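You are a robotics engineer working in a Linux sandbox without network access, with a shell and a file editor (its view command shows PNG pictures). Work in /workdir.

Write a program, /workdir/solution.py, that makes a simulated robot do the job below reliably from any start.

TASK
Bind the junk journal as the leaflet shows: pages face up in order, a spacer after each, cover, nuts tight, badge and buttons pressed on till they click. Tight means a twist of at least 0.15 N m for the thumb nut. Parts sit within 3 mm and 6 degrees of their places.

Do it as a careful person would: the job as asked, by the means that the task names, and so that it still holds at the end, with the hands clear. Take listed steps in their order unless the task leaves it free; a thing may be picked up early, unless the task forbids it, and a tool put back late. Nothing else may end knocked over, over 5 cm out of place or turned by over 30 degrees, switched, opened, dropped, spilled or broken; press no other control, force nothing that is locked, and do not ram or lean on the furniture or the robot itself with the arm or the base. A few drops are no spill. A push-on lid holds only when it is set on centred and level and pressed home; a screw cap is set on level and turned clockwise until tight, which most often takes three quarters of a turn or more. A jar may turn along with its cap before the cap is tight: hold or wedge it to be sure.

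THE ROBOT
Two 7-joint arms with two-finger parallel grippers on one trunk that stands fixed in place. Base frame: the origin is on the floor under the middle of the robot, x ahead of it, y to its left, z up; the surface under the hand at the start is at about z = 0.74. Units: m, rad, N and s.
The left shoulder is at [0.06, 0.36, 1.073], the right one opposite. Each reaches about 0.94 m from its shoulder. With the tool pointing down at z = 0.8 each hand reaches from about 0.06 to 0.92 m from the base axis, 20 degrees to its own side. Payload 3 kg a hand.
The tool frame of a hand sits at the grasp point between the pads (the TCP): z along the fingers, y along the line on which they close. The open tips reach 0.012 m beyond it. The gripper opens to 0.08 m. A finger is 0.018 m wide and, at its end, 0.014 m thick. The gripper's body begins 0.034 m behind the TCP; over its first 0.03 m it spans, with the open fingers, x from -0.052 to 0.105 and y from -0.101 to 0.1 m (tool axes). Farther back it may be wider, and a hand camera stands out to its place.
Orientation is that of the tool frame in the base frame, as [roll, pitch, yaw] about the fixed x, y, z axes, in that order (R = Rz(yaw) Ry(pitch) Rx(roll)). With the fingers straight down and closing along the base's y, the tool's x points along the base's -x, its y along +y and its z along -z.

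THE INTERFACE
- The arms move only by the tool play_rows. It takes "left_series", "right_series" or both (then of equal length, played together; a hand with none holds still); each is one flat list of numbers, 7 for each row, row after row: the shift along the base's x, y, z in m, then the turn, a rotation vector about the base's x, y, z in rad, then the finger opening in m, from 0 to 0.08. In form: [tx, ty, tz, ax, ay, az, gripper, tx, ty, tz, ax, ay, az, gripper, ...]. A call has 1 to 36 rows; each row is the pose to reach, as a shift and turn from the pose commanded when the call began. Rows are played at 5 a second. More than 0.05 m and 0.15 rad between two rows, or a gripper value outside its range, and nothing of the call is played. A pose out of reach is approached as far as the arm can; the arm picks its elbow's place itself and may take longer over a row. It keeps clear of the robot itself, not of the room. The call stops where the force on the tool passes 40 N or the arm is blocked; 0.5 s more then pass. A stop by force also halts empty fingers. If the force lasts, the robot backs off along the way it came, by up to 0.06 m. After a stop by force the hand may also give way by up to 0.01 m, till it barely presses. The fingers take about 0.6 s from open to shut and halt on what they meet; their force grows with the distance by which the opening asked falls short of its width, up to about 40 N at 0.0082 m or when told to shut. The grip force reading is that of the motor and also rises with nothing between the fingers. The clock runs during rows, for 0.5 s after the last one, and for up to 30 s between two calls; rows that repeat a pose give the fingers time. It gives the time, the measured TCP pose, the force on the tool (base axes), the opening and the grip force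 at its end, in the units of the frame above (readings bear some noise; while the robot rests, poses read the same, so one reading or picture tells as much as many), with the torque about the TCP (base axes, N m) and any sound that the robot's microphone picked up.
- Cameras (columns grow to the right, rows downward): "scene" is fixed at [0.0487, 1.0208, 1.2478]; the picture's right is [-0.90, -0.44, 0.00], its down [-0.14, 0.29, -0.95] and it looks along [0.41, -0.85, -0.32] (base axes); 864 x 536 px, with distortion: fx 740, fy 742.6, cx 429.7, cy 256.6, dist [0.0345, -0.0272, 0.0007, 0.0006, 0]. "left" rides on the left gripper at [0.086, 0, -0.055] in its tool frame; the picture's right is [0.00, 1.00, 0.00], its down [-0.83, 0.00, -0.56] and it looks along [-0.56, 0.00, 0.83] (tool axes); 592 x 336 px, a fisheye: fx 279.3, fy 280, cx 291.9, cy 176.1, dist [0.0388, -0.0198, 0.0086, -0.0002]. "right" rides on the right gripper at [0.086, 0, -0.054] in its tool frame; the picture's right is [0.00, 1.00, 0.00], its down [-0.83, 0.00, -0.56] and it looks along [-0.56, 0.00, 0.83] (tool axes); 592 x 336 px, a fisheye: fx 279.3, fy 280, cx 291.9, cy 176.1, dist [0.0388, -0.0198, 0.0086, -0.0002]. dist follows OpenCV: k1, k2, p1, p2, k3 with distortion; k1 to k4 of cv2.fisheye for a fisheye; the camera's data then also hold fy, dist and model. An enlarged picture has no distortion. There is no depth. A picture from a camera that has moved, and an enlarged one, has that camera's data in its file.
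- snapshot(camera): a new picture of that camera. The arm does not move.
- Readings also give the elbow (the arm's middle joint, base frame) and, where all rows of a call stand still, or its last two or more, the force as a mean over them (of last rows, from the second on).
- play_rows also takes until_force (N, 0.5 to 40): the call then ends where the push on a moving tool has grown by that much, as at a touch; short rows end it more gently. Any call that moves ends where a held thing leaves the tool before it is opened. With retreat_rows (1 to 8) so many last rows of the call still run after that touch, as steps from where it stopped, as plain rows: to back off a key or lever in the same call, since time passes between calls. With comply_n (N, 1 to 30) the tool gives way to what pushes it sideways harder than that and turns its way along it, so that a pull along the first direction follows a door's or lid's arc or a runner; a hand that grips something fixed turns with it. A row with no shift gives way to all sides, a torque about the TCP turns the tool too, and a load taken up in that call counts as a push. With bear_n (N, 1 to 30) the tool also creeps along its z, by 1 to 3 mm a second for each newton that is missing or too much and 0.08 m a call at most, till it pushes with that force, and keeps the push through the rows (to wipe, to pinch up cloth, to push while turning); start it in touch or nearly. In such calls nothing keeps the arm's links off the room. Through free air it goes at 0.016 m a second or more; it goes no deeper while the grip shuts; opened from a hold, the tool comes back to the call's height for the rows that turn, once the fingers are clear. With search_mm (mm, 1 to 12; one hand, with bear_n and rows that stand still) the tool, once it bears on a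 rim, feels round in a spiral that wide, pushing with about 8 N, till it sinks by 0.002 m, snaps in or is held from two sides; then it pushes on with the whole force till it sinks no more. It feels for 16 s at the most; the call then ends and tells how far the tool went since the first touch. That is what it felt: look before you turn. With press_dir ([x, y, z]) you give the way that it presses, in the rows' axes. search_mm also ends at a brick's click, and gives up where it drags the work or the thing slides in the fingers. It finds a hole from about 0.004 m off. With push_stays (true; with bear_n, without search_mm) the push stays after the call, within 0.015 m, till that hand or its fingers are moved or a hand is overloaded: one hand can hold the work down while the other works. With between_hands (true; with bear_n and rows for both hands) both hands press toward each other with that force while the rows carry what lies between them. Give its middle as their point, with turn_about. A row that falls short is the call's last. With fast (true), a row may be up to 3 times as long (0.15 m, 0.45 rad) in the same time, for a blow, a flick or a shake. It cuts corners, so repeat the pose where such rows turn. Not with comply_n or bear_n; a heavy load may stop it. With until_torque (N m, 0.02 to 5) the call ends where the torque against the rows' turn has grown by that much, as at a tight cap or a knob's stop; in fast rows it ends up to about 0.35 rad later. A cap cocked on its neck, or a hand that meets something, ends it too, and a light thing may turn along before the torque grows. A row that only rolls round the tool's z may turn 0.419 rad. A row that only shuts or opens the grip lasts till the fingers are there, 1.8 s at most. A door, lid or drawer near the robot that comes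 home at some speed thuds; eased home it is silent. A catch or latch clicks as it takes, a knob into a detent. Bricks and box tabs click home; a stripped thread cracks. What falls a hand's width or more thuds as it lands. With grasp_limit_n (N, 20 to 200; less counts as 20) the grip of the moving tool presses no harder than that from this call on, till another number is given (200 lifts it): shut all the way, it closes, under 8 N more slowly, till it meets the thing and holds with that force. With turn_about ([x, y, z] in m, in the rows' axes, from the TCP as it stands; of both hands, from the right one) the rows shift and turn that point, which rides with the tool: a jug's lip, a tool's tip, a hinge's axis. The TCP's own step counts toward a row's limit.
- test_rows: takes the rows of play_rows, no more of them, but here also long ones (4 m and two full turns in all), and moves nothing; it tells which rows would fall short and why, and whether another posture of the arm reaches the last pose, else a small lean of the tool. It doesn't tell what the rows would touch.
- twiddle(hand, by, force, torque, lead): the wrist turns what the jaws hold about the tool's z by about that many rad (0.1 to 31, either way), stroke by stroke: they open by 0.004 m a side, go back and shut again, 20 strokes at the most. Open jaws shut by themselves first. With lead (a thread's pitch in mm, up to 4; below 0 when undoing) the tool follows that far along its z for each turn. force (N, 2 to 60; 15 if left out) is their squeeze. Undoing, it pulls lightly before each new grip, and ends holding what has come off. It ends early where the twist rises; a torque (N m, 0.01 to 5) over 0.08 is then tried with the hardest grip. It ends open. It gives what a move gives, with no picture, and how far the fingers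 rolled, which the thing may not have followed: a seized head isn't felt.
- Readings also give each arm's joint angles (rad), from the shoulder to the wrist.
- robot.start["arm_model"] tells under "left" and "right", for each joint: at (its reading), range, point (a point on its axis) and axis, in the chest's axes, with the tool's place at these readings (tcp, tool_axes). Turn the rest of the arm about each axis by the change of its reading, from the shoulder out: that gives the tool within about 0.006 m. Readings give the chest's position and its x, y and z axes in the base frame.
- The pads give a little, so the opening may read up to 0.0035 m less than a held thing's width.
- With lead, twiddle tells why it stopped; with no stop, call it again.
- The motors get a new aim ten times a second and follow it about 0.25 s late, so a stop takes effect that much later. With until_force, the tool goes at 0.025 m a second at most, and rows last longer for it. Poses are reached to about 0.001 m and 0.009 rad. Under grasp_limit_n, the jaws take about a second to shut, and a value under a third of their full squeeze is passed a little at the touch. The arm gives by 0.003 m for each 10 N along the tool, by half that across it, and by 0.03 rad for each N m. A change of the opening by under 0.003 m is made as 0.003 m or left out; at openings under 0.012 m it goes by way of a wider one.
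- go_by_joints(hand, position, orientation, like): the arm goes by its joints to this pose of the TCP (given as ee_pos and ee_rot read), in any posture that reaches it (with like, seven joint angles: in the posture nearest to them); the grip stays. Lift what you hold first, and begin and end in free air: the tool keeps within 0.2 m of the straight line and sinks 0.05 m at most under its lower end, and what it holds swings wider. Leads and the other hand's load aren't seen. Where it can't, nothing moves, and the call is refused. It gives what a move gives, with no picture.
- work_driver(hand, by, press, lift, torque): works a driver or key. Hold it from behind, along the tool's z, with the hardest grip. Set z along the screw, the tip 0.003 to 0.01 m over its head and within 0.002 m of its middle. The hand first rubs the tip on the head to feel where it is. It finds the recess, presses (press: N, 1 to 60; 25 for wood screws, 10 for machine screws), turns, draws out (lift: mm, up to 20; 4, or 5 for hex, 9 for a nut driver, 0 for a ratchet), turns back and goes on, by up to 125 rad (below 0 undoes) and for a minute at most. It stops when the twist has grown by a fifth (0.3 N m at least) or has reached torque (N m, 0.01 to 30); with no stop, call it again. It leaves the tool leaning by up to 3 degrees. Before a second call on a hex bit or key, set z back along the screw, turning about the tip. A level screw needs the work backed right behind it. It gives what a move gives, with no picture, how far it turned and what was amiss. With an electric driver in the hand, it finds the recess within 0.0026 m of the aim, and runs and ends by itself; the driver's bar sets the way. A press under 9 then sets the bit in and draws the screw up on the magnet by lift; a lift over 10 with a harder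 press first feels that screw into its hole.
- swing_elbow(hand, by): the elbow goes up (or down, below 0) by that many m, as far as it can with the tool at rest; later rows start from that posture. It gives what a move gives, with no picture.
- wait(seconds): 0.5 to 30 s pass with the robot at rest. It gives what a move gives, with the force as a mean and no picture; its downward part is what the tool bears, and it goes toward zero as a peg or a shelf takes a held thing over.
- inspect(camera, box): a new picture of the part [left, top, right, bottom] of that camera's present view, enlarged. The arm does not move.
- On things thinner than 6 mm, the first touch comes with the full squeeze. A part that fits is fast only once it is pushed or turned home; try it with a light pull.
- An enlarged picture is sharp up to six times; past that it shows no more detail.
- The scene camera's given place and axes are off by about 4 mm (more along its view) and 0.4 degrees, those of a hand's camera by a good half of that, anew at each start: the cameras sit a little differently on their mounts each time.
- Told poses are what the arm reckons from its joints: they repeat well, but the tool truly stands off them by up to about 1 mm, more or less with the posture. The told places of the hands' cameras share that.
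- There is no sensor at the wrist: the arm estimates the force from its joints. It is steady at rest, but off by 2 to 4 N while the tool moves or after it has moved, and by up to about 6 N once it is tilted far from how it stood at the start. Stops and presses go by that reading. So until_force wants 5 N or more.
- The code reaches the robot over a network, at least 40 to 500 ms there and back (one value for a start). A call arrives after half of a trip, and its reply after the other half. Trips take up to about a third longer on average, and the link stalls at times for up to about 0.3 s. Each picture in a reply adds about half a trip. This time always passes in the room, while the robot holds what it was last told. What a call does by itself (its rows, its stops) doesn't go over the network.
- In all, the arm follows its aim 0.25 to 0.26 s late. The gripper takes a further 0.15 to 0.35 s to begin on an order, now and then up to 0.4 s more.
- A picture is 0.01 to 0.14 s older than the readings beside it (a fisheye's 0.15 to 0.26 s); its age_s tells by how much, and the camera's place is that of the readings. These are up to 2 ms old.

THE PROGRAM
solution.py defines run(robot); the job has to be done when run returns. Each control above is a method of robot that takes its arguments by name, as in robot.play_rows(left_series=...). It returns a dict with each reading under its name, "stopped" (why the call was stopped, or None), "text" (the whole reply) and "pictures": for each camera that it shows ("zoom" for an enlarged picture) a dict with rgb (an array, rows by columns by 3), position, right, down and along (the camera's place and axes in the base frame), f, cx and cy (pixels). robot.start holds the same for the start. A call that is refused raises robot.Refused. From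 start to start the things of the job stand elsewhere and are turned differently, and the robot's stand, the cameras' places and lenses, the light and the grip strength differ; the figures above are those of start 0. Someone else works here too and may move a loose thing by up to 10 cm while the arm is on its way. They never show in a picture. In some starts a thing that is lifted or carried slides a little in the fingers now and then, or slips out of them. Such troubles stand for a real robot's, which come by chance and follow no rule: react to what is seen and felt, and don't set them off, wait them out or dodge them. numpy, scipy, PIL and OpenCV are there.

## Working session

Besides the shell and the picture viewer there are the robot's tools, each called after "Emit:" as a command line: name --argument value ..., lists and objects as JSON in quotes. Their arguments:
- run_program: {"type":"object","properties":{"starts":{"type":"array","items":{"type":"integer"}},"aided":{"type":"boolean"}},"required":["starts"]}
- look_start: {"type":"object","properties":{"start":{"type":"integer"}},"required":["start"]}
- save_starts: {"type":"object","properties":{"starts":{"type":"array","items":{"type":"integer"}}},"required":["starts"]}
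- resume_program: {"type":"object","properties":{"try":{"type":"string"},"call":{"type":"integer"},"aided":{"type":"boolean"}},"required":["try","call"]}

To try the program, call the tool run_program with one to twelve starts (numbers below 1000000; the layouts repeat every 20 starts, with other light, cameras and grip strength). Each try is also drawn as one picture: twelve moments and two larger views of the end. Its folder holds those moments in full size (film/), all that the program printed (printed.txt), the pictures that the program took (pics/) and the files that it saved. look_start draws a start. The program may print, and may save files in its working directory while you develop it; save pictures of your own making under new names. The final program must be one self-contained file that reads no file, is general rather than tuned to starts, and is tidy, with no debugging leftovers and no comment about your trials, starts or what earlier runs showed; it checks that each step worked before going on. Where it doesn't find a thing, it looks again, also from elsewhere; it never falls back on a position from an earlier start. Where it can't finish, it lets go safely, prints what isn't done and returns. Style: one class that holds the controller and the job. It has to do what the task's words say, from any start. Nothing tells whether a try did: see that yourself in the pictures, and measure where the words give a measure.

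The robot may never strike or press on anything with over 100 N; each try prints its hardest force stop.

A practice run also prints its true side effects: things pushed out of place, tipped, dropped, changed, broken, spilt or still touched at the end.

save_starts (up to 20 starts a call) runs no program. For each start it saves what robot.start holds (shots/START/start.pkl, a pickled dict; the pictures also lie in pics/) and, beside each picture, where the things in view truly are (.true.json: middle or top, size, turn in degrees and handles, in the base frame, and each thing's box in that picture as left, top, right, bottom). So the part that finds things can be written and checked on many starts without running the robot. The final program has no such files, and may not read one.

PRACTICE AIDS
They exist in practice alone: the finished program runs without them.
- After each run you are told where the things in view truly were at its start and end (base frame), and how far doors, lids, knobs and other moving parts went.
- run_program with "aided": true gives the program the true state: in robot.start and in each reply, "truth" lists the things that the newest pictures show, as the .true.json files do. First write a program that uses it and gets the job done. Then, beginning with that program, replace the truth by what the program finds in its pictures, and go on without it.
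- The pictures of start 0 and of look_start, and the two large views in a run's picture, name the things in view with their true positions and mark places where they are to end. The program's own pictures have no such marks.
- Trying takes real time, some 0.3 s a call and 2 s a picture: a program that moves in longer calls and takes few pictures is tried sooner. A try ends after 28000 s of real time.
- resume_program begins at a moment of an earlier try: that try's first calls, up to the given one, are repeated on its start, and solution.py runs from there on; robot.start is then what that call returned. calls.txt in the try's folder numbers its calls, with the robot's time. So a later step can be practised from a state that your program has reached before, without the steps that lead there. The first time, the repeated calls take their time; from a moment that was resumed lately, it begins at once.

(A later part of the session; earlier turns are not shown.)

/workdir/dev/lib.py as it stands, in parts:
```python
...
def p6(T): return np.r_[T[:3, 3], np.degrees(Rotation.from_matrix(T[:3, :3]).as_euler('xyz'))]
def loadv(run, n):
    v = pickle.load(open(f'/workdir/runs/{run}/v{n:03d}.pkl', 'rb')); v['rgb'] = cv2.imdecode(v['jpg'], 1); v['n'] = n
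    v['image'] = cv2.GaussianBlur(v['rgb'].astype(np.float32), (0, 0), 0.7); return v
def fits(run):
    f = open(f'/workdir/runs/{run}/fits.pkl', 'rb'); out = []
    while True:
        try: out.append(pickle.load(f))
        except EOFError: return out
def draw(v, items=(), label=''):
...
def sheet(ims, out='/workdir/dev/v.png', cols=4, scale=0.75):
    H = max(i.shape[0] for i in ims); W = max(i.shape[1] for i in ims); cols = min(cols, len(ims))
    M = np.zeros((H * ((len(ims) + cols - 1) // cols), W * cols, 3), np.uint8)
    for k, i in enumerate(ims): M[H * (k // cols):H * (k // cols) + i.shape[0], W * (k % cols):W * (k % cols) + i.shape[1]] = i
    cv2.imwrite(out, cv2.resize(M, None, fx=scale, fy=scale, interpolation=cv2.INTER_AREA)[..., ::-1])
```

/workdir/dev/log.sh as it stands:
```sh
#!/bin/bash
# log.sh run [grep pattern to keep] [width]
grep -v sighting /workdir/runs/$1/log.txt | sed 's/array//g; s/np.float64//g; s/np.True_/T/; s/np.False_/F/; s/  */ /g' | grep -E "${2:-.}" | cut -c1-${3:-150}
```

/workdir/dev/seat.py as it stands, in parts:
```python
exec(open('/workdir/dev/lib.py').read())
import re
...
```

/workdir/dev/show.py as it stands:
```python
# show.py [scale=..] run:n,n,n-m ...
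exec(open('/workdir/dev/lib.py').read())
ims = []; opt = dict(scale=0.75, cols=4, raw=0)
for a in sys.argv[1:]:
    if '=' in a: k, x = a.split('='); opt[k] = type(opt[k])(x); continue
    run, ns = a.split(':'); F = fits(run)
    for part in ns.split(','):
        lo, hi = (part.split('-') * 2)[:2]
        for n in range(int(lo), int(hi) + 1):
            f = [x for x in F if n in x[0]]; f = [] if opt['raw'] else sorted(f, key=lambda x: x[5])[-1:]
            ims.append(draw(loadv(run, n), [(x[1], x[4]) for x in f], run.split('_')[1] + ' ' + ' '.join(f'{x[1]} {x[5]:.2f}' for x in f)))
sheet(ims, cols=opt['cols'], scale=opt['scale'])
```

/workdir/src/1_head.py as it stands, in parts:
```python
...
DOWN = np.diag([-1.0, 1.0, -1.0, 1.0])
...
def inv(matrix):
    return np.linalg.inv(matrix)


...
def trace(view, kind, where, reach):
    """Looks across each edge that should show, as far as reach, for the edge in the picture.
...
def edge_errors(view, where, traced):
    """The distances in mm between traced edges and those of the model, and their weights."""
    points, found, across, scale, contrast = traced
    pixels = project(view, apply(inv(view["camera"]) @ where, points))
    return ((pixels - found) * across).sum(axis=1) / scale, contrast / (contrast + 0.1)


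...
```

Emit:
run_program --starts '[105,103,112,119]'

```text
start 105: the program ran to its end; ended at 2441 s after 675 calls; force stops 0; side effects: none; picture: runs/016_start105/film.png
truly, at the start (base frame, m): blue page middle [0.52, 0.224, 0.758], turned -94.0 degrees; spacer strip middle [0.355, 0.325, 0.757], turned -90.0 degrees; red page middle [0.508, -0.141, 0.758], turned -83.0 degrees; spacer strip middle [0.355, 0.275, 0.757], turned -90.0 degrees; yellow page middle [0.516, 0.132, 0.758], turned -81.0 degrees; spacer strip middle [0.355, 0.225, 0.757], turned -90.0 degrees; green page middle [0.53, 0.308, 0.758], turned -91.0 degrees; spacer strip middle [0.355, 0.188, 0.748], turned -89.0 degrees; purple page middle [0.534, -0.316, 0.758], turned -88.0 degrees; spacer strip middle [0.355, 0.125, 0.757], turned -90.0 degrees; front cover middle [0.518, -0.226, 0.758], turned -87.0 degrees; thumb nut middle [0.495, -0.423, 0.746], turned -137.0 degrees; thumb nut middle [0.386, -0.406, 0.746], turned -59.0 degrees; mask badge middle [0.327, -0.023, 0.744], turned 60.0 degrees; bone button middle [0.438, -0.375, 0.744], turned 144.0 degrees; bone button middle [0.378, -0.179, 0.744], turned 141.0 degrees
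truly, at the end (base frame, m): blue page middle [0.48, -0.001, 0.764], turned -91.0 degrees; spacer strip middle [0.48, 0.019, 0.791], turned -90.0 degrees; red page middle [0.48, 0.0, 0.773], turned -90.0 degrees; spacer strip middle [0.48, 0.019, 0.782], turned -91.0 degrees; yellow page middle [0.48, 0.0, 0.781], turned -91.0 degrees; spacer strip middle [0.48, 0.019, 0.774], turned -90.0 degrees; green page middle [0.48, 0.0, 0.789], turned -91.0 degrees; spacer strip middle [0.48, 0.019, 0.799], turned -90.0 degrees; purple page middle [0.48, 0.0, 0.798], turned -91.0 degrees; spacer strip middle [0.48, 0.018, 0.765], turned -91.0 degrees; front cover middle [0.48, 0.001, 0.807], turned -90.0 degrees; thumb nut middle [0.438, 0.019, 0.812], turned -172.0 degrees; thumb nut middle [0.522, 0.019, 0.812], turned -117.0 degrees; mask badge middle [0.48, -0.008, 0.81], turned -90.0 degrees; bone button middle [0.433, -0.01, 0.811], turned -155.0 degrees; bone button middle [0.527, -0.011, 0.811], turned 90.0 degrees
The journal is bound.

start 103: the program ran to its end; ended at 1240 s after 603 calls; force stops 0; side effects: none; picture: runs/016_start103/film.png
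truly, at the start (base frame, m): blue page middle [0.571, 0.069, 0.758], turned -92.0 degrees; spacer strip middle [0.405, 0.175, 0.757], turned -90.0 degrees; red page middle [0.565, -0.292, 0.758], turned -90.0 degrees; spacer strip middle [0.405, 0.125, 0.757], turned -90.0 degrees; yellow page middle [0.57, -0.015, 0.758], turned -90.0 degrees; spacer strip middle [0.405, 0.075, 0.757], turned -90.0 degrees; green page middle [0.563, 0.164, 0.758], turned -95.0 degrees; spacer strip middle [0.405, 0.025, 0.757], turned -90.0 degrees; purple page middle [0.57, -0.465, 0.758], turned -90.0 degrees; spacer strip middle [0.405, -0.025, 0.757], turned -90.0 degrees; front cover middle [0.564, -0.381, 0.758], turned -86.0 degrees; thumb nut middle [0.628, -0.081, 0.746], turned 59.0 degrees; thumb nut middle [0.339, -0.397, 0.746], turned -175.0 degrees; mask badge middle [0.541, -0.226, 0.744], turned -63.0 degrees; bone button middle [0.368, -0.204, 0.744], turned 132.0 degrees; bone button middle [0.414, -0.319, 0.744], turned 21.0 degrees
truly, at the end (base frame, m): blue page middle [0.53, -0.15, 0.764], turned -90.0 degrees; spacer strip middle [0.53, -0.131, 0.791], turned -90.0 degrees; red page middle [0.531, -0.15, 0.773], turned -90.0 degrees; spacer strip middle [0.53, -0.131, 0.782], turned -90.0 degrees; yellow page middle [0.53, -0.151, 0.781], turned -90.0 degrees; spacer strip middle [0.53, -0.132, 0.774], turned -90.0 degrees; green page middle [0.53, -0.15, 0.789], turned -90.0 degrees; spacer strip middle [0.53, -0.131, 0.799], turned -90.0 degrees; purple page middle [0.53, -0.15, 0.798], turned -90.0 degrees; spacer strip middle [0.53, -0.131, 0.765], turned -90.0 degrees; front cover middle [0.53, -0.15, 0.807], turned -90.0 degrees; thumb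 nut middle [0.488, -0.131, 0.812], turned -103.0 degrees; thumb nut middle [0.572, -0.131, 0.812], turned 149.0 degrees; mask badge middle [0.53, -0.159, 0.81], turned -90.0 degrees; bone button middle [0.577, -0.161, 0.811], turned 83.0 degrees; bone button middle [0.483, -0.161, 0.811], turned 21.0 degrees
The journal is bound.

start 112: the program ran to its end; ended at 1406 s after 682 calls; force stops 0; side effects: none; picture: runs/016_start112/film.png
truly, at the start (base frame, m): blue page middle [0.557, 0.133, 0.758], turned -91.0 degrees; spacer strip middle [0.405, 0.225, 0.757], turned -90.0 degrees; red page middle [0.575, -0.231, 0.758], turned -87.0 degrees; spacer strip middle [0.405, 0.175, 0.757], turned -90.0 degrees; yellow page middle [0.581, 0.044, 0.758], turned -87.0 degrees; spacer strip middle [0.405, 0.125, 0.757], turned -90.0 degrees; green page middle [0.57, 0.215, 0.758], turned -90.0 degrees; spacer strip middle [0.405, 0.075, 0.757], turned -90.0 degrees; purple page middle [0.57, -0.415, 0.758], turned -90.0 degrees; spacer strip middle [0.405, 0.025, 0.757], turned -90.0 degrees; front cover middle [0.562, -0.328, 0.758], turned -81.0 degrees; thumb nut middle [0.347, -0.324, 0.746], turned -1.0 degrees; thumb nut middle [0.396, -0.08, 0.746], turned -117.0 degrees; mask badge middle [0.325, -0.232, 0.744], turned -174.0 degrees; bone button middle [0.651, -0.09, 0.744], turned -14.0 degrees; bone button middle [0.371, -0.275, 0.744], turned 173.0 degrees
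truly, at the end (base frame, m): blue page middle [0.529, -0.101, 0.764], turned -90.0 degrees; spacer strip middle [0.53, -0.082, 0.765], turned -90.0 degrees; red page middle [0.53, -0.101, 0.773], turned -90.0 degrees; spacer strip middle [0.53, -0.081, 0.799], turned -90.0 degrees; yellow page middle [0.53, -0.101, 0.781], turned -90.0 degrees; spacer strip middle [0.53, -0.082, 0.774], turned -90.0 degrees; green page middle [0.53, -0.101, 0.789], turned -90.0 degrees; spacer strip middle [0.53, -0.082, 0.782], turned -90.0 degrees; purple page middle [0.53, -0.1, 0.798], turned -90.0 degrees; spacer strip middle [0.53, -0.081, 0.791], turned -90.0 degrees; front cover middle [0.53, -0.1, 0.807], turned -90.0 degrees; thumb nut middle [0.488, -0.081, 0.812], turned -86.0 degrees; thumb nut middle [0.572, -0.081, 0.812], turned -180.0 degrees; mask badge middle [0.53, -0.109, 0.81], turned -90.0 degrees; bone button middle [0.483, -0.111, 0.811], turned -3.0 degrees; bone button middle [0.577, -0.111, 0.811], turned 143.0 degrees
The journal is bound.

start 119: the program ran to its end; ended at 1780 s after 824 calls; force stops 0; side effects: none; picture: runs/016_start119/film.png
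truly, at the start (base frame, m): blue page middle [0.668, 0.08, 0.758], turned -80.0 degrees; spacer strip middle [0.505, 0.175, 0.757], turned -90.0 degrees; red page middle [0.67, -0.283, 0.758], turned -84.0 degrees; spacer strip middle [0.505, 0.125, 0.757], turned -90.0 degrees; yellow page middle [0.675, -0.013, 0.758], turned -88.0 degrees; spacer strip middle [0.505, 0.075, 0.757], turned -90.0 degrees; green page middle [0.67, 0.168, 0.758], turned -92.0 degrees; spacer strip middle [0.505, 0.025, 0.757], turned -90.0 degrees; purple page middle [0.675, -0.469, 0.758], turned -86.0 degrees; spacer strip middle [0.505, -0.025, 0.757], turned -90.0 degrees; front cover middle [0.687, -0.373, 0.758], turned -83.0 degrees; thumb nut middle [0.757, -0.085, 0.746], turned 160.0 degrees; thumb nut middle [0.454, -0.136, 0.746], turned -122.0 degrees; mask badge middle [0.494, -0.349, 0.744], turned 77.0 degrees; bone button middle [0.45, -0.087, 0.744], turned 128.0 degrees; bone button middle [0.563, -0.304, 0.744], turned -144.0 degrees
truly, at the end (base frame, m): blue page middle [0.63, -0.15, 0.764], turned -90.0 degrees; spacer strip middle [0.63, -0.131, 0.765], turned -90.0 degrees; red page middle [0.631, -0.15, 0.773], turned -90.0 degrees; spacer strip middle [0.631, -0.132, 0.799], turned -90.0 degrees; yellow page middle [0.63, -0.151, 0.781], turned -90.0 degrees; spacer strip middle [0.63, -0.131, 0.774], turned -90.0 degrees; green page middle [0.63, -0.151, 0.789], turned -90.0 degrees; spacer strip middle [0.631, -0.132, 0.782], turned -90.0 degrees; purple page middle [0.631, -0.15, 0.798], turned -90.0 degrees; spacer strip middle [0.631, -0.132, 0.791], turned -90.0 degrees; front cover middle [0.631, -0.15, 0.807], turned -90.0 degrees;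 thumb nut middle [0.588, -0.132, 0.812], turned 10.0 degrees; thumb nut middle [0.672, -0.132, 0.812], turned -179.0 degrees; mask badge middle [0.631, -0.159, 0.81], turned -90.0 degrees; bone button middle [0.678, -0.161, 0.811], turned 79.0 degrees; bone button middle [0.584, -0.161, 0.811], turned -69.0 degrees
The journal is bound.
```

```bash
cd /workdir; for s in 105 103 112 119; do ls -l --time-style=full-iso runs/016_start$s/v000.pkl runs/016_start$s/log.txt | awk '{print $7, $9}' | cut -c1-8,19-; done; dev/log.sh 016_start105 '=====|twiddle|RECHECK|SLIP|PLAY|width|down at' 150 | awk '/===== cover/{f=1} f'
```

```text
02:06:10 runs/016_start105/log.txt
01:04:49 runs/016_start105/v000.pkl
01:42:08 runs/016_start103/log.txt
01:04:50 runs/016_start103/v000.pkl
01:46:51 runs/016_start112/log.txt
01:04:50 runs/016_start112/v000.pkl
01:48:48 runs/016_start119/log.txt
01:04:45 runs/016_start119/v000.pkl
[611 v74] ===== cover
[628 v76] width 54.7 28.1
[640 v78] down at 64.89 62.5
[652 v79] ===== nut
[690 v86] width 21.7 27.8
[705 v88] down at 70.76 66.5
[751 v88] twiddle [ 1.25 -0.21 18.5 0. 0.01 -0.58] : 10.001 strokes: 5
[796 v88] twiddle [ 1.65 -0.51 18.1 0. 0.01 -1.15] : 10.001 strokes: 4
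[849 v88] twiddle [ 1.35 -0.41 18.7 -0. 0.02 1.41] : 10.001 strokes: 5
[896 v88] twiddle [ 1.05 -0.11 18.6 -0.02 -0.01 0.83] : 10.001 strokes: 5
[959 v88] twiddle [-0.55 -0.31 18.5 0. 0.01 0.24] : 10.001 strokes: 6
[1010 v88] twiddle [ 0.95 -0.21 18.9 -0.01 -0. -0.33] : 10.001 strokes: 5
[1073 v88] twiddle [ 1.05 -0.31 19.1 -0. -0.01 0.15] : 10.001 strokes: 6
[1136 v88] twiddle [ 1.05 -1.81 18.3 0. 0. 0.63] : 10.001 strokes: 8
[1196 v88] twiddle [ 1.05 -0.31 18.7 0.01 -0. 1.09] : 10.001 strokes: 8
[1203 v90] ===== nut
[1221 v92] width 22.0 27.8
[1239 v95] down at 70.61 66.5
[1283 v95] twiddle [ 0.85 0.12 19.1 0.01 0.01 -0.57] : 10.001 strokes: 5
[1325 v95] twiddle [ 1.15 0.22 17.5 -0.01 0.01 -1.16] : 10.001 strokes: 4
[1375 v95] twiddle [ 0.95 -0.08 19. -0.01 -0. 1.4 ] : 10.001 strokes: 5
[1423 v95] twiddle [ 0.45 -0.28 18.8 0. 0.01 -1.97] : 10.001 strokes: 6
[1493 v95] twiddle [ 0.75 -0.58 20. 0. 0.01 0.61] : 10.001 strokes: 7
[1546 v95] twiddle [ 1.05 0.02 17.7 -0.01 -0. 0.05] : 10.001 strokes: 5
[1597 v95] twiddle [ 1.36 0.92 19.4 -0. 0. -0.5 ] : 10.001 strokes: 5
[1664 v95] twiddle [ 1.45 0.02 18.4 -0.02 0.01 3.03] : 6.946 strokes: 7
[1707 v95] twiddle [ 0.96 0.92 18.8 -0. 0. -0.69] : 10.001 strokes: 4
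[1710 v95] RECHECK
[1791 v95] twiddle [ 0.75 -0.31 17.9 0.01 0. 0.6 ] : 9.774 strokes: 7
[1855 v95] twiddle [ 0.35 -2.11 18.9 -0.01 0.01 1.07] : 10.001 strokes: 8
[1920 v95] twiddle [ 1.25 -0.41 19.2 -0.01 -0.01 1.54] : 10.001 strokes: 8
[1970 v95] twiddle [ 1.55 -0.41 18.1 -0.01 0.01 0.97] : 10.001 strokes: 5
[2030 v95] twiddle [ 1.05 -0.31 18.1 -0. -0. 0.42] : 10.001 strokes: 7
[2090 v95] twiddle [ 1.05 0.29 18.4 -0.01 0.01 -0.13] : 10.001 strokes: 7
[2142 v95] twiddle [ 0.25 0.39 19.1 0. -0. -0.7 ] : 10.001 strokes: 5
[2203 v95] twiddle [ 1.05 -0.21 17.8 -0. 0. -0.23] : 10.001 strokes: 7
[2276 v95] twiddle [ 1.25 -0.11 19.2 0.01 -0.01 2.36] : 10.001 strokes: 8
[2286 v97] ===== badge
[2309 v99] width 29.6 28.0
[2329 v102] down at [ 0.12 0.56 0.37 0. -0.01 0.01]
[2334 v102] PLAY right {'bear_n': 21} [ 1.53 -7.64 79.9 -0.21 0.23 0.77] F [-3.3, -1.9, 21.8] w 29.6 None snap
[2340 v104] ===== button
[2360 v107] width 15.6 27.9
[2378 v110] down at [-0.22 0.7 1.26 0. -0. -0. ]
[2381 v110] PLAY right {'bear_n': 12} [ 48.23 -10.25 79.2 0.89 1.2 -49.32] F [-2.8, -0.5, 12.3] w 15.6 None snap
[2388 v112] ===== button
[2413 v118] width 16.0 28.2
[2427 v120] down at [ 0.86 -0.03 1.28 0. -0.01 0. ]
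[2429 v120] PLAY right {'bear_n': 12} [-46.07 -9.03 79.6 0.09 1.03 50.1 ] F [-0.2, -2.3, 11.9] w 16.0 None snap
```

```bash
cd /workdir; for s in 105 103 112 119; do echo == $s; dev/log.sh 016_start$s 'touch' | awk '{printf "%s ", $4}'; echo;  dev/log.sh 016_start$s 'seated' | awk '{printf "%s:%s ", $4, $(NF-1)}'; echo; dev/log.sh 016_start$s 'width' | awk '{printf "%s ", $4}'; echo; dev/log.sh 016_start$s 'left over' | awk '{printf "%s ", $5}'; echo; dev/log.sh 016_start$s 'pinned' | awk '{printf "%s:%s ", $4, $6}'; echo; dev/log.sh 016_start$s '=====' | awk '{printf "%s%s ", $1, $4}'; echo; dev/log.sh 016_start$s SLIP; done
```

```text
== 105
0.72 0.25 5.8 -0.2 5.8 -0.5 5.3 -0.6 4.9 -0.9 5.0 -1.0 -0.9 
blue:0.82 red:0.84 yellow:0.85 green:0.92 purple:0.92 cover:0.91 nut:0.91 nut:0.99 badge:1.0 button:1.0 button:1.0 
54.7 12.9 54.7 12.9 54.7 12.9 54.7 12.9 54.7 12.9 12.9 54.7 21.7 22.0 29.6 15.6 16.0 
0.22 -0.06 -0.23 0.83 -0.84 0.05 -0.67 0.2 0.39 7.53 0.62 -0.02 -0.17 0.3 -0.1 0.23 0.2 0.39 
blue:1.0 spacer:0.97 red:0.98 spacer:0.98 yellow:0.99 spacer:0.98 green:0.91 spacer:0.99 purple:0.91 spacer:1.0 spacer:0.99 spacer:1.0 cover:0.95 nut:0.95 nut:0.92 badge:0.97 button:1.0 button:1.0 
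[63blue [107spacer [158red [215spacer [264yellow [305spacer [349green [397spacer [436purple [517spacer [611cover [652nut [1203nut [2286badge [2340button [2388button 
== 103
0.47 0.33 6.0 0.0 5.6 -0.2 5.3 -0.6 5.2 -0.6 5.0 -0.6 -1.1 
blue:0.82 red:0.84 yellow:0.85 green:0.88 purple:0.88 cover:0.75 nut:0.93 nut:1.0 badge:1.0 button:1.0 button:1.0 
54.8 12.8 54.8 12.8 54.8 12.8 54.8 12.8 54.8 12.8 54.8 21.2 21.8 39.7 29.4 15.5 15.8 
-0.06 0.68 0.31 0.44 0.64 -0.53 0.39 -0.09 0.17 -0.5 0.08 0.7 0.8 0.57 0.74 0.6 0.09 
blue:0.99 spacer:0.98 red:0.99 spacer:0.94 yellow:0.99 spacer:0.99 green:1.0 spacer:0.99 purple:0.89 spacer:1.0 cover:0.96 nut:0.98 nut:1.0 badge:0.97 badge:0.88 button:0.97 button:1.0 
[59blue [99spacer [135red [210spacer [247yellow [295spacer [331green [370spacer [407purple [450spacer [493cover [533nut [771nut [1063badge [1146button [1186button 
== 112
0.41 0.27 5.9 -0.4 5.7 -0.4 5.2 -0.6 4.9 -0.9 5.1 -1.0 -0.9 
blue:0.86 red:0.87 yellow:0.86 green:0.9 purple:0.91 cover:0.92 nut:0.98 nut:0.92 badge:0.75 button:0.91 button:1.0 
54.8 12.8 54.8 12.8 54.8 12.8 54.8 13.0 54.8 12.8 55.0 21.3 21.8 0.0 30.4 29.7 15.6 15.6 15.6 
0.57 0.13 -0.27 0.17 -0.1 0.11 0.49 -0.08 -0.25 -0.7 -0.8 0.79 0.5 -0.09 -0.58 0.13 -0.12 0.01 0.49 
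blue:1.0 spacer:1.0 red:0.99 spacer:0.99 yellow:0.98 spacer:0.99 green:1.0 spacer:0.99 purple:0.98 spacer:0.99 cover:0.95 nut:0.91 nut:0.98 badge:0.94 badge:0.93 badge:0.94 button:1.0 button:0.98 button:1.0 
[58blue [96spacer [142red [202spacer [252yellow [296spacer [328green [367spacer [402purple [472spacer [507cover [560nut [799nut [1186badge [1281button [1329button 
== 119
0.48 -0.43 5.6 -0.3 5.4 -0.4 5.2 -0.8 4.8 -0.9 4.9 -1.3 -1.2 
blue:0.83 red:0.32 red:0.85 yellow:0.87 green:0.9 purple:0.91 cover:0.76 nut:1.0 nut:1.0 badge:0.99 button:0.97 button:0.35 button:0.35 button:0.27 button:0.26 button:0.32 button:1.0 
54.9 12.9 54.9 54.9 54.9 12.9 54.9 12.9 54.9 12.9 54.9 12.9 54.9 21.8 21.6 29.6 15.6 15.8 15.6 15.8 15.6 15.6 16.0 
0.4 0.2 0.26 9.25 10.37 2.65 12.04 9.12 1.47 1.07 0.37 -0.16 0.25 -0.74 -0.55 -0.37 0.32 -0.63 -1.1 0.1 0.74 0.5 -0.31 -0.21 -0.01 -0.6 0.49 0.29 
blue:0.98 spacer:1.0 red:0.98 red:0.97 red:0.97 red:1.0 red:0.99 red:0.95 red:0.99 red:1.0 spacer:0.99 yellow:0.99 spacer:0.99 green:1.0 spacer:0.99 purple:0.92 spacer:0.99 cover:0.96 nut:0.97 nut:0.97 badge:0.94 button:0.97 button:1.0 button:1.0 button:1.0 button:0.15 button:1.0 button:1.0 button:1.0 
[68blue [113spacer [168red [214red [394spacer [442yellow [489spacer [531green [579spacer [621purple [721spacer [777cover [843nut [1104nut [1427badge [1489button [1528button [1571button [1615button [1658button [1710button [1737button 
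[208 v26] SLIPPED [ 11.92 -41.36 110.5 0. -0. 0.03] stopped in row 5 (right hand): the held thing left the tool; the commanded pose is now the measure
[1730 v149] SLIPPED [ -58.62 -130.23 110.6 -0. 0. 0.35] stopped in row 6 (right hand): the held thing left the tool; the commanded pose is now the mea
```

```bash
cd /workdir; grep -n twiddle runs/016_start105/calls.txt | head -6 | cut -c1-400; for s in 103 112 119; do echo == $s; dev/log.sh 016_start$s 'twiddle|RECHECK' 170; done
```

```text
427:427 750.7 s twiddle
432:432 795.7 s twiddle
437:437 849.0 s twiddle
442:442 896.4 s twiddle
447:447 958.7 s twiddle
452:452 1009.5 s twiddle
== 103
[610 v75] twiddle [-1.15 1.02 16.9 -0. -0. -0.59] : 10.001 strokes: 5
[655 v75] twiddle [-2.15 1.02 17.8 -0. -0.01 -1.17] : 10.001 strokes: 4
[698 v75] twiddle [-1.36 1.52 17.8 -0.01 0.01 -1.76] : 10.001 strokes: 4
[749 v75] twiddle [-1.05 1.02 18.2 -0. -0.01 -0.06] : 8.308 strokes: 5 stopped: the twist at the wrist rose to the torque asked for
[766 v75] twiddle [ 0.15 0.72 18.3 -0. -0. -0.17] : 0.035 strokes: 2 stopped: the twist at the wrist rose to the torque asked for
[862 v84] twiddle [-0.85 0.51 17.3 -0.01 -0. -0.59] : 10.001 strokes: 5
[906 v84] twiddle [-1.65 0.61 17.7 -0. -0.01 -1.16] : 10.001 strokes: 4
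[950 v84] twiddle [-1.55 0.81 18. 0.01 -0. -1.75] : 10.001 strokes: 4
[1001 v84] twiddle [-1.35 0.61 17.6 -0. -0. -0.4 ] : 9.023 strokes: 5 stopped: the twist at the wrist rose to the torque asked for
[1018 v84] twiddle [ 0.35 -0.29 18.7 -0.01 0. -0.52] : 0.035 strokes: 2 stopped: the twist at the wrist rose to the torque asked for
[1020 v84] RECHECK
[1040 v84] twiddle [-0.75 0.12 19.5 0.01 -0. -0.22] : 0.035 strokes: 2 stopped: the twist at the wrist rose to the torque asked for
[1057 v84] twiddle [ 0.65 -0.28 18.9 -0. 0. -0.34] : 0.035 strokes: 2 stopped: the twist at the wrist rose to the torque asked for
== 112
[639 v80] twiddle [ 0.33 0.85 19.4 -0. 0.01 -0.59] : 10.001 strokes: 5
[683 v80] twiddle [ 0.13 0.55 19.5 0. -0. -1.17] : 10.001 strokes: 4
[727 v80] twiddle [ 0.03 0.35 19.1 -0. 0.01 -1.75] : 10.001 strokes: 4
[775 v80] twiddle [-0.47 0.75 18.5 -0.02 0. -0.11] : 8.308 strokes: 5 stopped: the twist at the wrist rose to the torque asked for
[793 v80] twiddle [-0.07 0.05 18.4 0. -0.01 -0.71] : 1.03 strokes: 2 stopped: the twist at the wrist rose to the torque asked for
[896 v89] twiddle [-0.47 2.06 18.2 0. 0. -0.58] : 10.001 strokes: 5
[940 v89] twiddle [ 0.23 1.56 17.7 -0. -0. -1.16] : 10.001 strokes: 4
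[983 v89] twiddle [ 0.73 3.06 18.8 0.01 0.01 -1.74] : 10.001 strokes: 4
[1034 v89] twiddle [ 0.33 2.16 18.9 -0. 0. -0.14] : 8.325 strokes: 5 stopped: the twist at the wrist rose to the torque asked for
[1047 v89] twiddle [ 0.53 2.16 19.5 -0.01 -0. -1.64] : 1.501 strokes: 2
[1072 v89] twiddle [ 0.03 0.26 18.3 -0. 0. 1.32] : 0.035 strokes: 2 stopped: the twist at the wrist rose to the torque asked for
[1093 v89] twiddle [-0.77 0.56 19.6 0. -0.01 0.77] : 1.03 strokes: 2 stopped: the twist at the wrist rose to the torque asked for
[1095 v89] RECHECK
[1115 v89] twiddle [ 0.73 1.35 19.5 -0. 0. -0.25] : 0.035 strokes: 2 stopped: the twist at the wrist rose to the torque asked for
[1136 v89] twiddle [-0.27 0.35 19.4 -0. -0.01 -1.78] : 1.501 strokes: 3
[1161 v89] twiddle [-0.17 -0.35 19.1 0.01 0.01 1.24] : 0.035 strokes: 2 stopped: the twist at the wrist rose to the torque asked for
[1179 v89] twiddle [-0.87 0.45 17.8 0. -0.01 0.71] : 0.384 strokes: 2 stopped: the twist at the wrist rose to the torque asked for
== 119
[932 v96] twiddle [-0.39 -1.16 18.6 0. 0.01 -0.6 ] : 10.001 strokes: 5
[977 v96] twiddle [-0.69 -1.06 16.9 -0. -0. -1.18] : 10.001 strokes: 4
[1020 v96] twiddle [-0.69 -1.26 18.4 0. 0. -1.76] : 10.001 strokes: 4
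[1075 v96] twiddle [ 0.11 -1.27 18.9 -0. 0. -0.74] : 8.796 strokes: 5 stopped: the twist at the wrist rose to the torque asked for
[1096 v96] twiddle [-0.09 -0.97 18.9 -0. 0. -0.76] : 0.908 strokes: 2 stopped: the twist at the wrist rose to the torque asked for
[1205 v105] twiddle [-0.59 -0.62 18. -0.01 -0. -0.58] : 10.001 strokes: 5
[1251 v105] twiddle [-0.69 -1.12 17.9 -0.01 -0.01 -1.15] : 10.001 strokes: 4
[1296 v105] twiddle [-0.59 -1.12 17.9 -0. 0. -1.73] : 10.001 strokes: 4
[1350 v105] twiddle [-0.29 -0.22 18.1 -0.01 0. -0.68] : 8.779 strokes: 5 stopped: the twist at the wrist rose to the torque asked for
[1372 v105] twiddle [-0.69 -0.82 19.1 0. 0. -1.74] : 0.82 strokes: 2 stopped: the twist at the wrist rose to the torque asked for
[1374 v105] RECHECK
[1397 v105] twiddle [-0.09 -0.17 19.3 -0. -0. -0.3 ] : 0.192 strokes: 2 stopped: the twist at the wrist rose to the torque asked for
[1419 v105] twiddle [-0.39 -0.56 19. -0.01 0. -0.86] : 1.03 strokes: 2 stopped: the twist at the wrist rose to the torque asked for
```

```bash
cd /workdir; dev/log.sh 016_start119 . 170 | awk '/\[168 /{f=1} /\[394 /{f=0} f'; python3 dev/show.py cols=4 scale=0.6 016_start119:26-37
```

```text
[168 v21] ===== red
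[189 v25] grip (([ 0., 0., 11., 0., 0., 0.]), ((64.0), T)) 0.89
[194 v26] pinned red 0.8 0.98 [-0.71 -0.22 -0.36 0. 0. -0. ]
[203 v26] left over 0.26
[205 v26] width 54.9 28.5
[208 v26] PLAY right {} [ 11.92 -41.36 110.5 0.03 -0.23 1.84] F [-1.1, -1.0, 1.2] w 0.0 stopped in row 5 (right hand): the held thing left the tool; the commanded pose is
[208 v26] SLIPPED [ 11.92 -41.36 110.5 0. -0. 0.03] stopped in row 5 (right hand): the held thing left the tool; the commanded pose is now the measured one
[214 v27] posts [-0.02 -0.27 -0. 0. 0. 0. ] 0.88
[214 v27] seated? red [-0.01 -0.14 -0.08 0.01 0.01 0.02] 0.32 False
[214 v27] ===== red
[218 v28] grip (([-10., 0., 11., 0., 0., 0.]), ((64.0), T)) 10.42
[222 v29] pinned red 0.78 0.97 [-0.35 0.36 0.55 0.02 0. -0.01]
[232 v29] left over 9.25
[237 v30] grip (([ 9.89, 0. , 12.2 , 0. , -0.35, 0. ]), ((64.0), False)) 22.82
[245 v32] pinned red 0.74 0.97 [-0.43 0.22 0.43 0.02 0. -0.01]
[254 v32] left over 10.37
[259 v33] grip (([-44.89, 0. , 12.2 , 0. , 0.35, 0. ]), ((64.0), False)) 22.44
[264 v34] pinned red 0.6 1.0 [ 0.01 0.4 0.56 0.02 -0. -0.01]
[273 v34] left over 2.65
[277 v35] grip (([45.11, 0. , 12.2 , 0. , 0.35, 0. ]), ((64.0), False)) 25.37
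[282 v36] pinned red 0.77 0.99 [ 0.17 0.03 0.27 0.02 0. -0.01]
[291 v36] left over 12.04
[295 v37] grip (([-10., 0., 11., 0., 0., 0.]), ((64.0), T)) 38.49
[300 v38] pinned red 0.77 0.95 [-0.83 0.99 0.58 0.02 0. -0.01]
[310 v38] left over 9.12
[314 v39] grip (([-45., 0., 11., 0., 0., 0.]), ((64.0), False)) 49.69
[319 v40] pinned red 0.75 0.99 [-0.12 0.36 0.53 0.02 0. -0.01]
[329 v40] left over 1.47
[331 v40] width 54.9 29.0
[346 v41] grip (([ 0., 0., 11., 0., 0., 0.]), ((64.0), T)) 0.01
[350 v42] pinned red 0.78 1.0 [-0.25 0.39 -0.07 -0. 0. -0.01]
[359 v42] left over 1.07
[361 v42] width 54.9 29.4
[366 v43] held [ -0.44 0.79 -12.22 0.27 0.09 0.3 ] 0.95 0.95
[372 v44] held [ -0.45 0.79 -12.23 0.26 0.1 0.29] 0.96 0.96
[378 v45] held [ -0.46 0.79 -12.22 0.27 0.1 0.29] 0.94 0.94
[382 v45] down at 28.98 28.5
[390 v45] touch 5.4
```

View /workdir/dev/v.png

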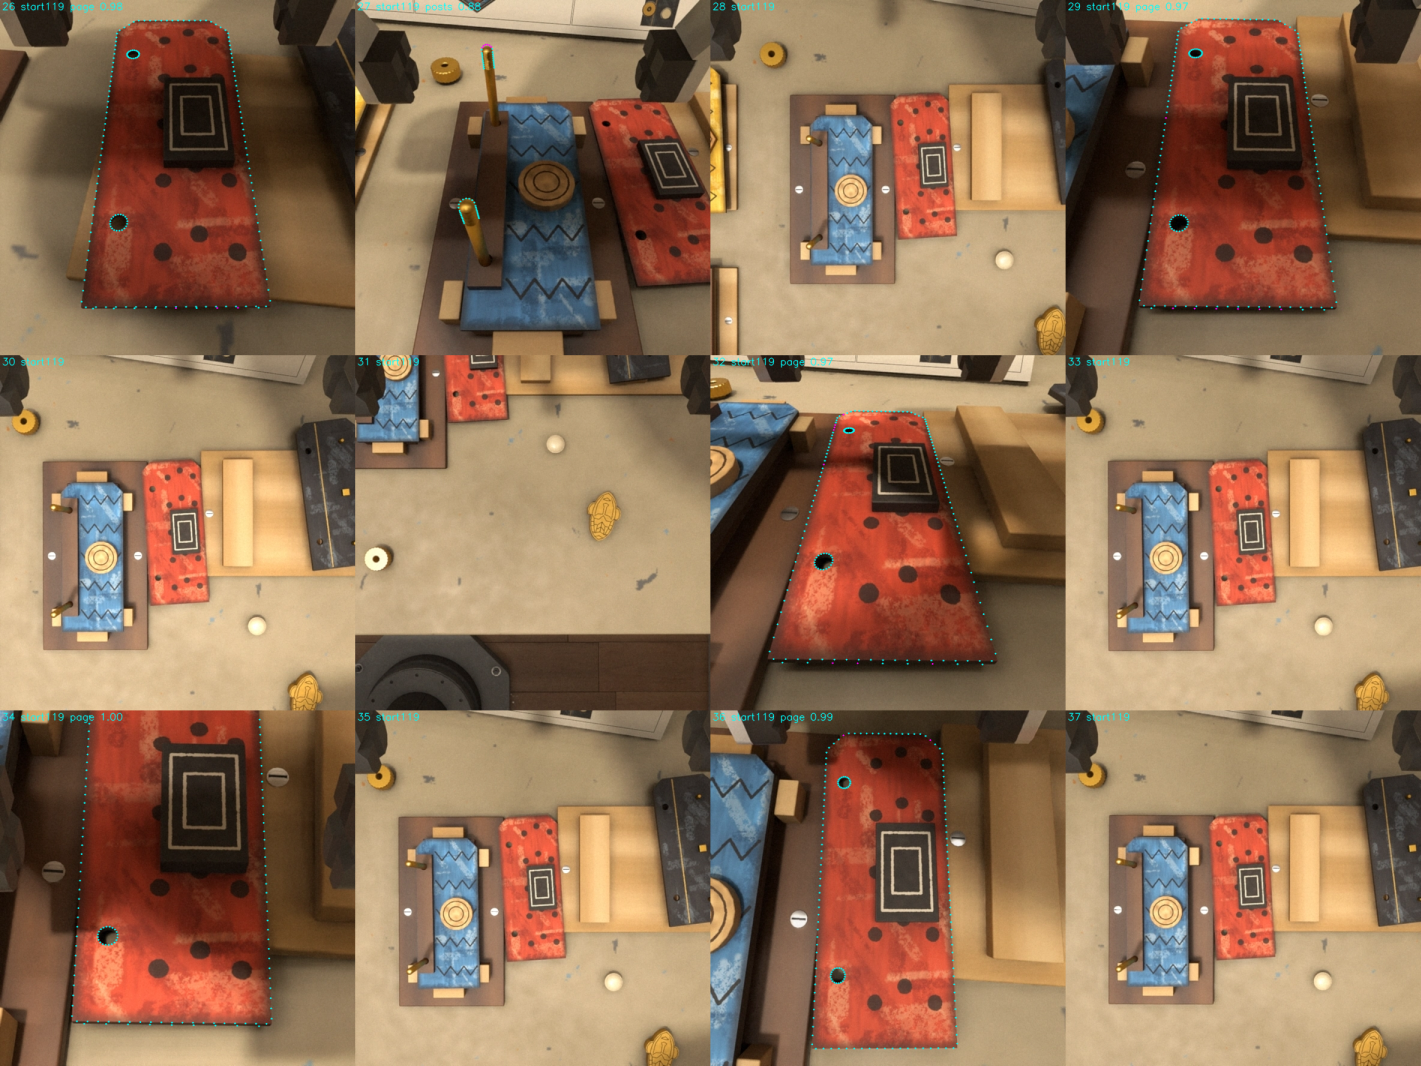

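```bash
cd /workdir; dev/log.sh 016_start119 . 200 | awk '/\[1528 /{f=1} /\[1780 /{f=0} f' | grep -v posts | head -75; python3 dev/show.py cols=4 scale=0.6 016_start119:118-129
```

```text
[1528 v121] seated? button [-0.54 0.47 0.07 0.04 -0.06 0. ] 0.97 True
[1528 v121] ===== button
[1532 v122] grip (([ 0., 0., 13., 0., 0., 0.]), ((25.0), T)) 0.08
[1535 v123] pinned button 0.77 1.0 [ 0.29 0.59 0.01 -0. -0.01 -0. ]
[1543 v123] left over -0.31
[1545 v123] width 15.8 28.4
[1550 v124] held [ -0.8 0.94 -11.92 -0.4 -1.05 0.04] 0.94 0.94
[1556 v125] held [ -4.44 2.77 -14.49 -0.81 -9.03 0.03] 0.8 0.78
[1571 v127] seated? button [ 0.07 -0.12 0.01 0. 0. -0. ] 0.35 False
[1571 v127] ===== button
[1575 v128] grip (([ 0., 0., 13., 0., 0., 0.]), ((25.0), T)) 0.16
[1578 v129] pinned button 0.8 1.0 [ 0.07 -0.28 -4.99 -0. -0.01 0. ]
[1587 v129] left over -0.21
[1589 v129] width 15.6 29.3
[1594 v130] held [ -0.58 0.9 -12.1 0.37 -0.84 0.02] 0.96 0.96
[1600 v131] held [ -2.39 2.74 -16.12 -0.23 -11.15 -0.06] 0.9 0.86
[1615 v133] seated? button [-0.1 -0.31 0.03 0. 0. -0. ] 0.35 True
[1615 v133] ===== button
[1619 v134] grip (([ 0., 0., 13., 0., 0., 0.]), ((25.0), T)) 0.32
[1622 v135] pinned button 0.8 1.0 [ 0. -0.2 0.01 -0. -0.01 -0. ]
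[1632 v135] left over -0.01
[1633 v135] width 15.8 29.3
[1638 v136] held [ 0.08 0.94 -12.38 -0.1 -0.92 -0.09] 0.96 0.96
[1642 v137] held [ -2.06 1.01 -11.26 -1.64 -20.75 -0.33] 0.88 0.86
[1658 v139] seated? button [ 0.21 -0.2 0.06 0. 0. 0. ] 0.27 True
[1658 v139] ===== button
[1662 v140] grip (([ 0., 0., 13., 0., 0., 0.]), ((25.0), T)) 0.17
[1665 v141] pinned button 0.17 0.15 [ 2.3 -5.6 -0. -0. 0. -0. ]
[1669 v142] grip (([ 0., 0., 13., 0., 0., 0.]), ((25.0), T)) 0.02
[1672 v143] pinned button 0.78 1.0 [-0.04 -0.1 0. -0. -0.01 -0. ]
[1681 v143] left over -0.6
[1683 v143] width 15.6 29.0
[1688 v144] held [ -0.21 1.01 -11.82 0.66 -1.14 0.03] 0.88 0.88
[1695 v145] held [ -2.38 3.12 -15.72 0.09 -11.46 -0.08] 0.9 0.86
[1710 v147] seated? button [-0.24 0.16 -0.05 -0. -0. -0. ] 0.26 True
[1710 v147] ===== button
[1714 v148] grip (([ 0., 0., 13., 0., 0., 0.]), ((25.0), T)) 0.2
[1718 v149] pinned button 0.81 1.0 [ 0.11 -0.03 0.01 -0. -0.01 0. ]
[1725 v149] left over 0.49
[1727 v149] width 15.6 28.8
[1730 v149] PLAY right {} [ -58.62 -130.23 110.6 -0.03 0.11 20.29] F [-1.2, -2.1, 0.9] w 0.0 stopped in row 6 (right hand): the held thing left the tool; the commanded pose is now the measured one thu
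[1730 v149] SLIPPED [ -58.62 -130.23 110.6 -0. 0. 0.35] stopped in row 6 (right hand): the held thing left the tool; the commanded pose is now the measured one
[1737 v151] seated? button [ 0.27 -0.27 0.07 -0. 0. 0. ] 0.32 True
[1737 v151] ===== button
[1741 v152] grip (([ 0., 0., 13., 0., 0., 0.]), ((25.0), T)) 0.07
[1744 v153] pinned button 0.8 1.0 [-0.32 -0.02 0.01 -0. -0.01 0. ]
[1749 v153] left over 0.29
[1751 v153] width 16.0 29.5
[1756 v154] held [ -0.07 0.98 -12.44 0.32 -0.71 -0.09] 0.98 0.98
[1762 v155] held [ 0.03 1.04 -12.52 0.77 -0.85 -0.09] 0.92 0.92
[1765 v155] down at [ 0.27 0.25 1.26 -0. 0. 0.01]
[1767 v155] PLAY right {'bear_n': 12} [-46.17 -11.03 79. -0.89 0.92 50.49] F [-4.4, -0.9, 11.3] w 16.0 None snap
[1767 v155] pressed 12 [ 0.39 0.46 -0.04 -0. 0. 0.01] snap
[1775 v157] seated? button [ 0.84 -0.27 0.17 -0.01 0.01 0. ] 1.0 True
```

View /workdir/dev/v.png

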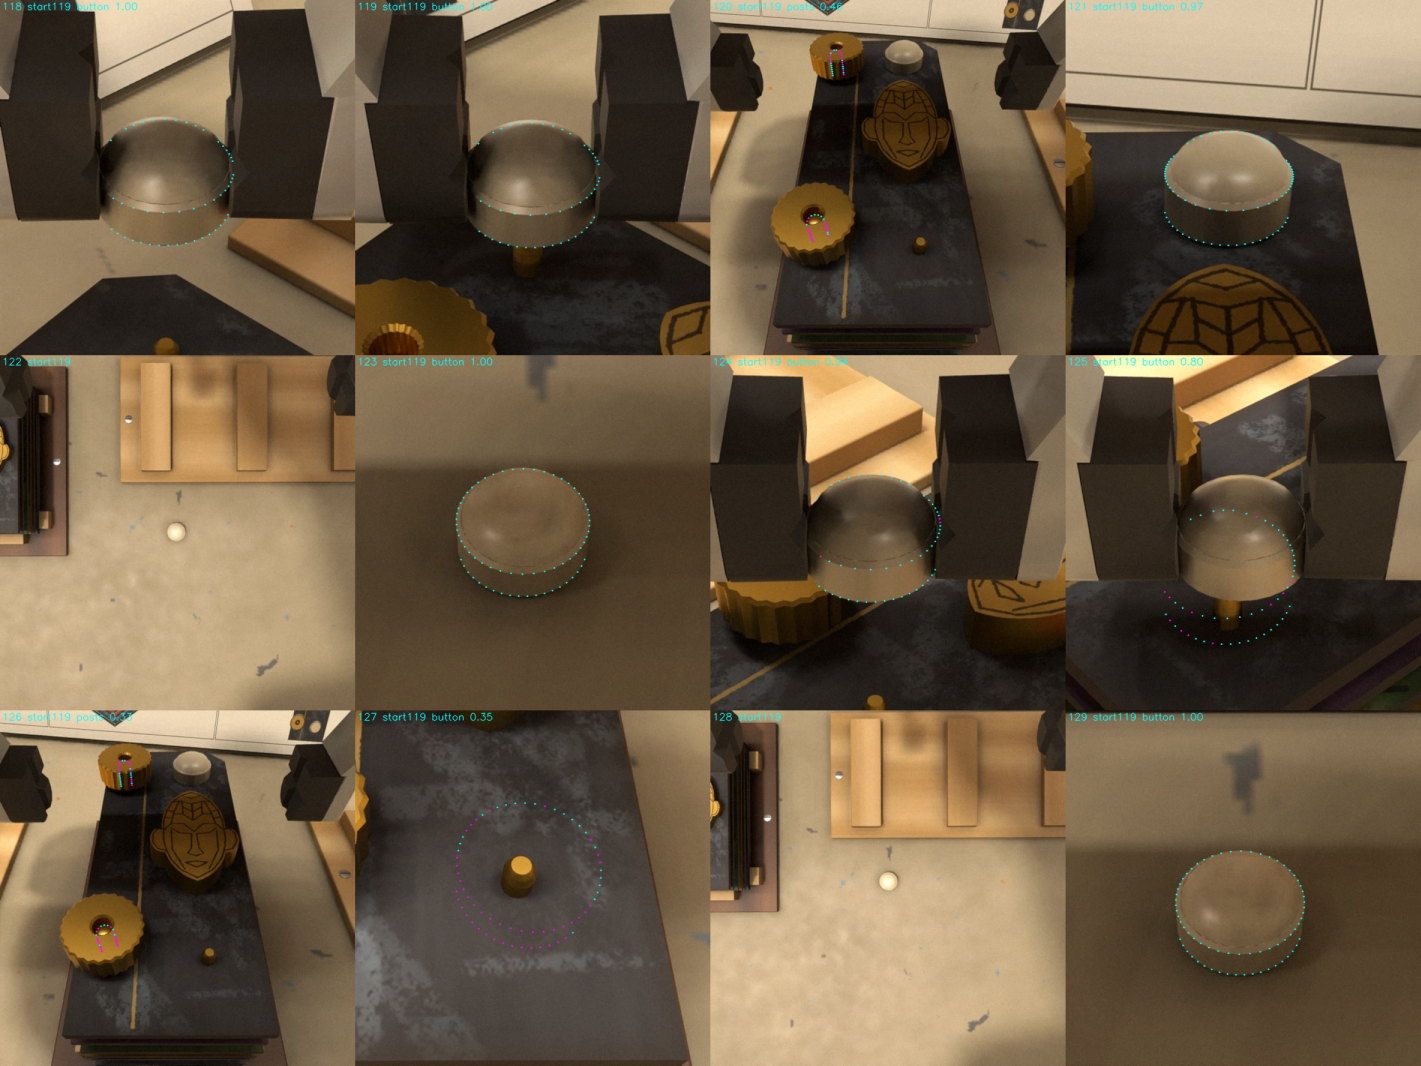

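```bash
cd /workdir; cat > dev/t1.py <<'EOF'
exec(open('/workdir/dev/lib.py').read())
run='016_start119'; F=fits(run); ims=[]
for n in (125,131,137,145):
    v=loadv(run,n); f=[x for x in F if n in x[0]]
    for x in f:
        t=trace(v,x[1],x[4],0.25); e,w=edge_errors(v,x[4],t)
        print(n, p6(DOWN@inv(v['tool'])@x[2]), p6(DOWN@inv(v['tool'])@x[4]), round(x[5],2), 'merit %.2f'%np.mean(w*(abs(e)<0.25)), len(e))
    ims.append(draw(v,[(f[0][1],f[0][4])])); ims.append(draw(v,[(f[0][1],f[0][2])]))
sheet(ims,cols=4,scale=0.6)
EOF
python3 dev/t1.py
```

```text
125 [ -0.8    0.94 -11.92  -0.4   -1.05   0.04] [  0.29   1.04 -12.61  -3.86  -1.04   0.04] 0.78 merit 0.57 51
125 [ -2.21   2.91 -16.2   -0.41 -10.05   0.1 ] [ -2.19   2.74 -15.94   1.    -8.97   0.11] 0.76 merit 0.36 50
125 [ -1.7    2.41 -16.16  -0.41 -13.04   0.13] [ -2.08   2.67 -15.97  -0.05 -12.23   0.12] 0.7 merit 0.34 50
125 [ -2.18  -1.58 -14.4   -0.43 -19.04   0.17] [ -2.38  -1.46 -14.25  -0.21 -19.26   0.17] 0.79 merit 0.34 53
125 [ -4.21   3.42 -14.55  -0.41 -10.05   0.1 ] [ -4.44   2.77 -14.49  -0.82  -9.03   0.09] 0.8 merit 0.34 54
125 [ -5.56  -1.56 -11.54  -0.43 -19.04   0.17] [ -5.83  -1.67 -11.68  -0.55 -17.58   0.16] 0.79 merit 0.34 59
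131 [ -0.58   0.9  -12.1    0.37  -0.84   0.02] [ -0.36   1.08 -12.26   1.23  -1.08   0.02] 0.86 merit 0.62 51
131 [ -4.     2.92 -14.69   0.37  -9.84  -0.04] [ -3.75   2.88 -15.01   0.31  -9.78  -0.04] 0.83 merit 0.36 53
131 [ -1.49   2.43 -16.36   0.38 -15.84  -0.08] [ -1.19   2.76 -16.54   0.07 -15.19  -0.08] 0.78 merit 0.36 50
131 [ -2.     2.93 -16.34   0.37  -9.84  -0.04] [ -2.39   2.74 -16.12  -0.22 -11.15  -0.04] 0.9 merit 0.37 52
131 [ -1.99   2.43 -16.42   0.38 -12.84  -0.06] [ -2.07   2.73 -16.2   -0.12 -12.41  -0.06] 0.88 merit 0.37 51
131 [ -3.44   2.42 -14.91   0.38 -15.84  -0.08] [ -2.99   2.89 -15.22   0.83 -14.48  -0.06] 0.72 merit 0.31 53
137 [  0.08   0.94 -12.38  -0.1   -0.92  -0.09] [  0.41   1.08 -12.6    0.42  -1.25  -0.09] 0.86 merit 0.62 50
137 [ -2.78   1.95 -11.35  -0.11 -18.92  -0.06] [ -2.06   1.01 -11.26  -1.66 -20.75  -0.03] 0.88 merit 0.55 53
137 [ -0.39   1.94 -12.54  -0.11 -18.92  -0.06] [ -0.55   1.09 -12.29  -1.93 -21.96  -0.  ] 0.87 merit 0.56 53
137 [  0.59   0.44 -14.22  -0.11 -18.92  -0.06] [  0.41   1.21 -13.35  -0.83 -20.92  -0.04] 0.79 merit 0.51 51
137 [ -1.31   3.44 -16.72  -0.1  -12.92  -0.07] [ -1.4    2.84 -16.86  -0.37 -12.24  -0.07] 0.72 merit 0.30 51
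137 [ -3.82   3.44 -15.07  -0.1   -9.92  -0.08] [ -4.28   3.07 -14.93  -0.41  -9.55  -0.08] 0.74 merit 0.31 54
145 [ -0.21   1.01 -11.82   0.66  -1.14   0.03] [ -0.26   1.01 -11.77   0.7   -1.25   0.03] 0.86 merit 0.62 51
145 [ -1.6    2.56 -16.14   0.68 -13.14  -0.11] [ -1.86   3.02 -16.05  -0.69 -12.92  -0.11] 0.86 merit 0.37 50
145 [ -4.11   3.04 -14.5    0.67 -10.14  -0.08] [ -3.86   3.22 -14.62   0.09 -10.46  -0.08] 0.83 merit 0.34 53
145 [ -2.11   3.06 -16.15   0.67 -10.14  -0.08] [ -2.38   3.12 -15.72   0.1  -11.46  -0.09] 0.9 merit 0.37 51
145 [  0.3    0.53 -13.66   0.7  -19.14  -0.19] [ -0.46   1.48 -12.19   1.3  -21.68  -0.24] 0.84 merit 0.56 50
145 [  2.23   1.55 -14.99   0.7  -19.14  -0.19] [  1.05   1.39 -13.57   0.93 -21.31  -0.22] 0.82 merit 0.49 50
```

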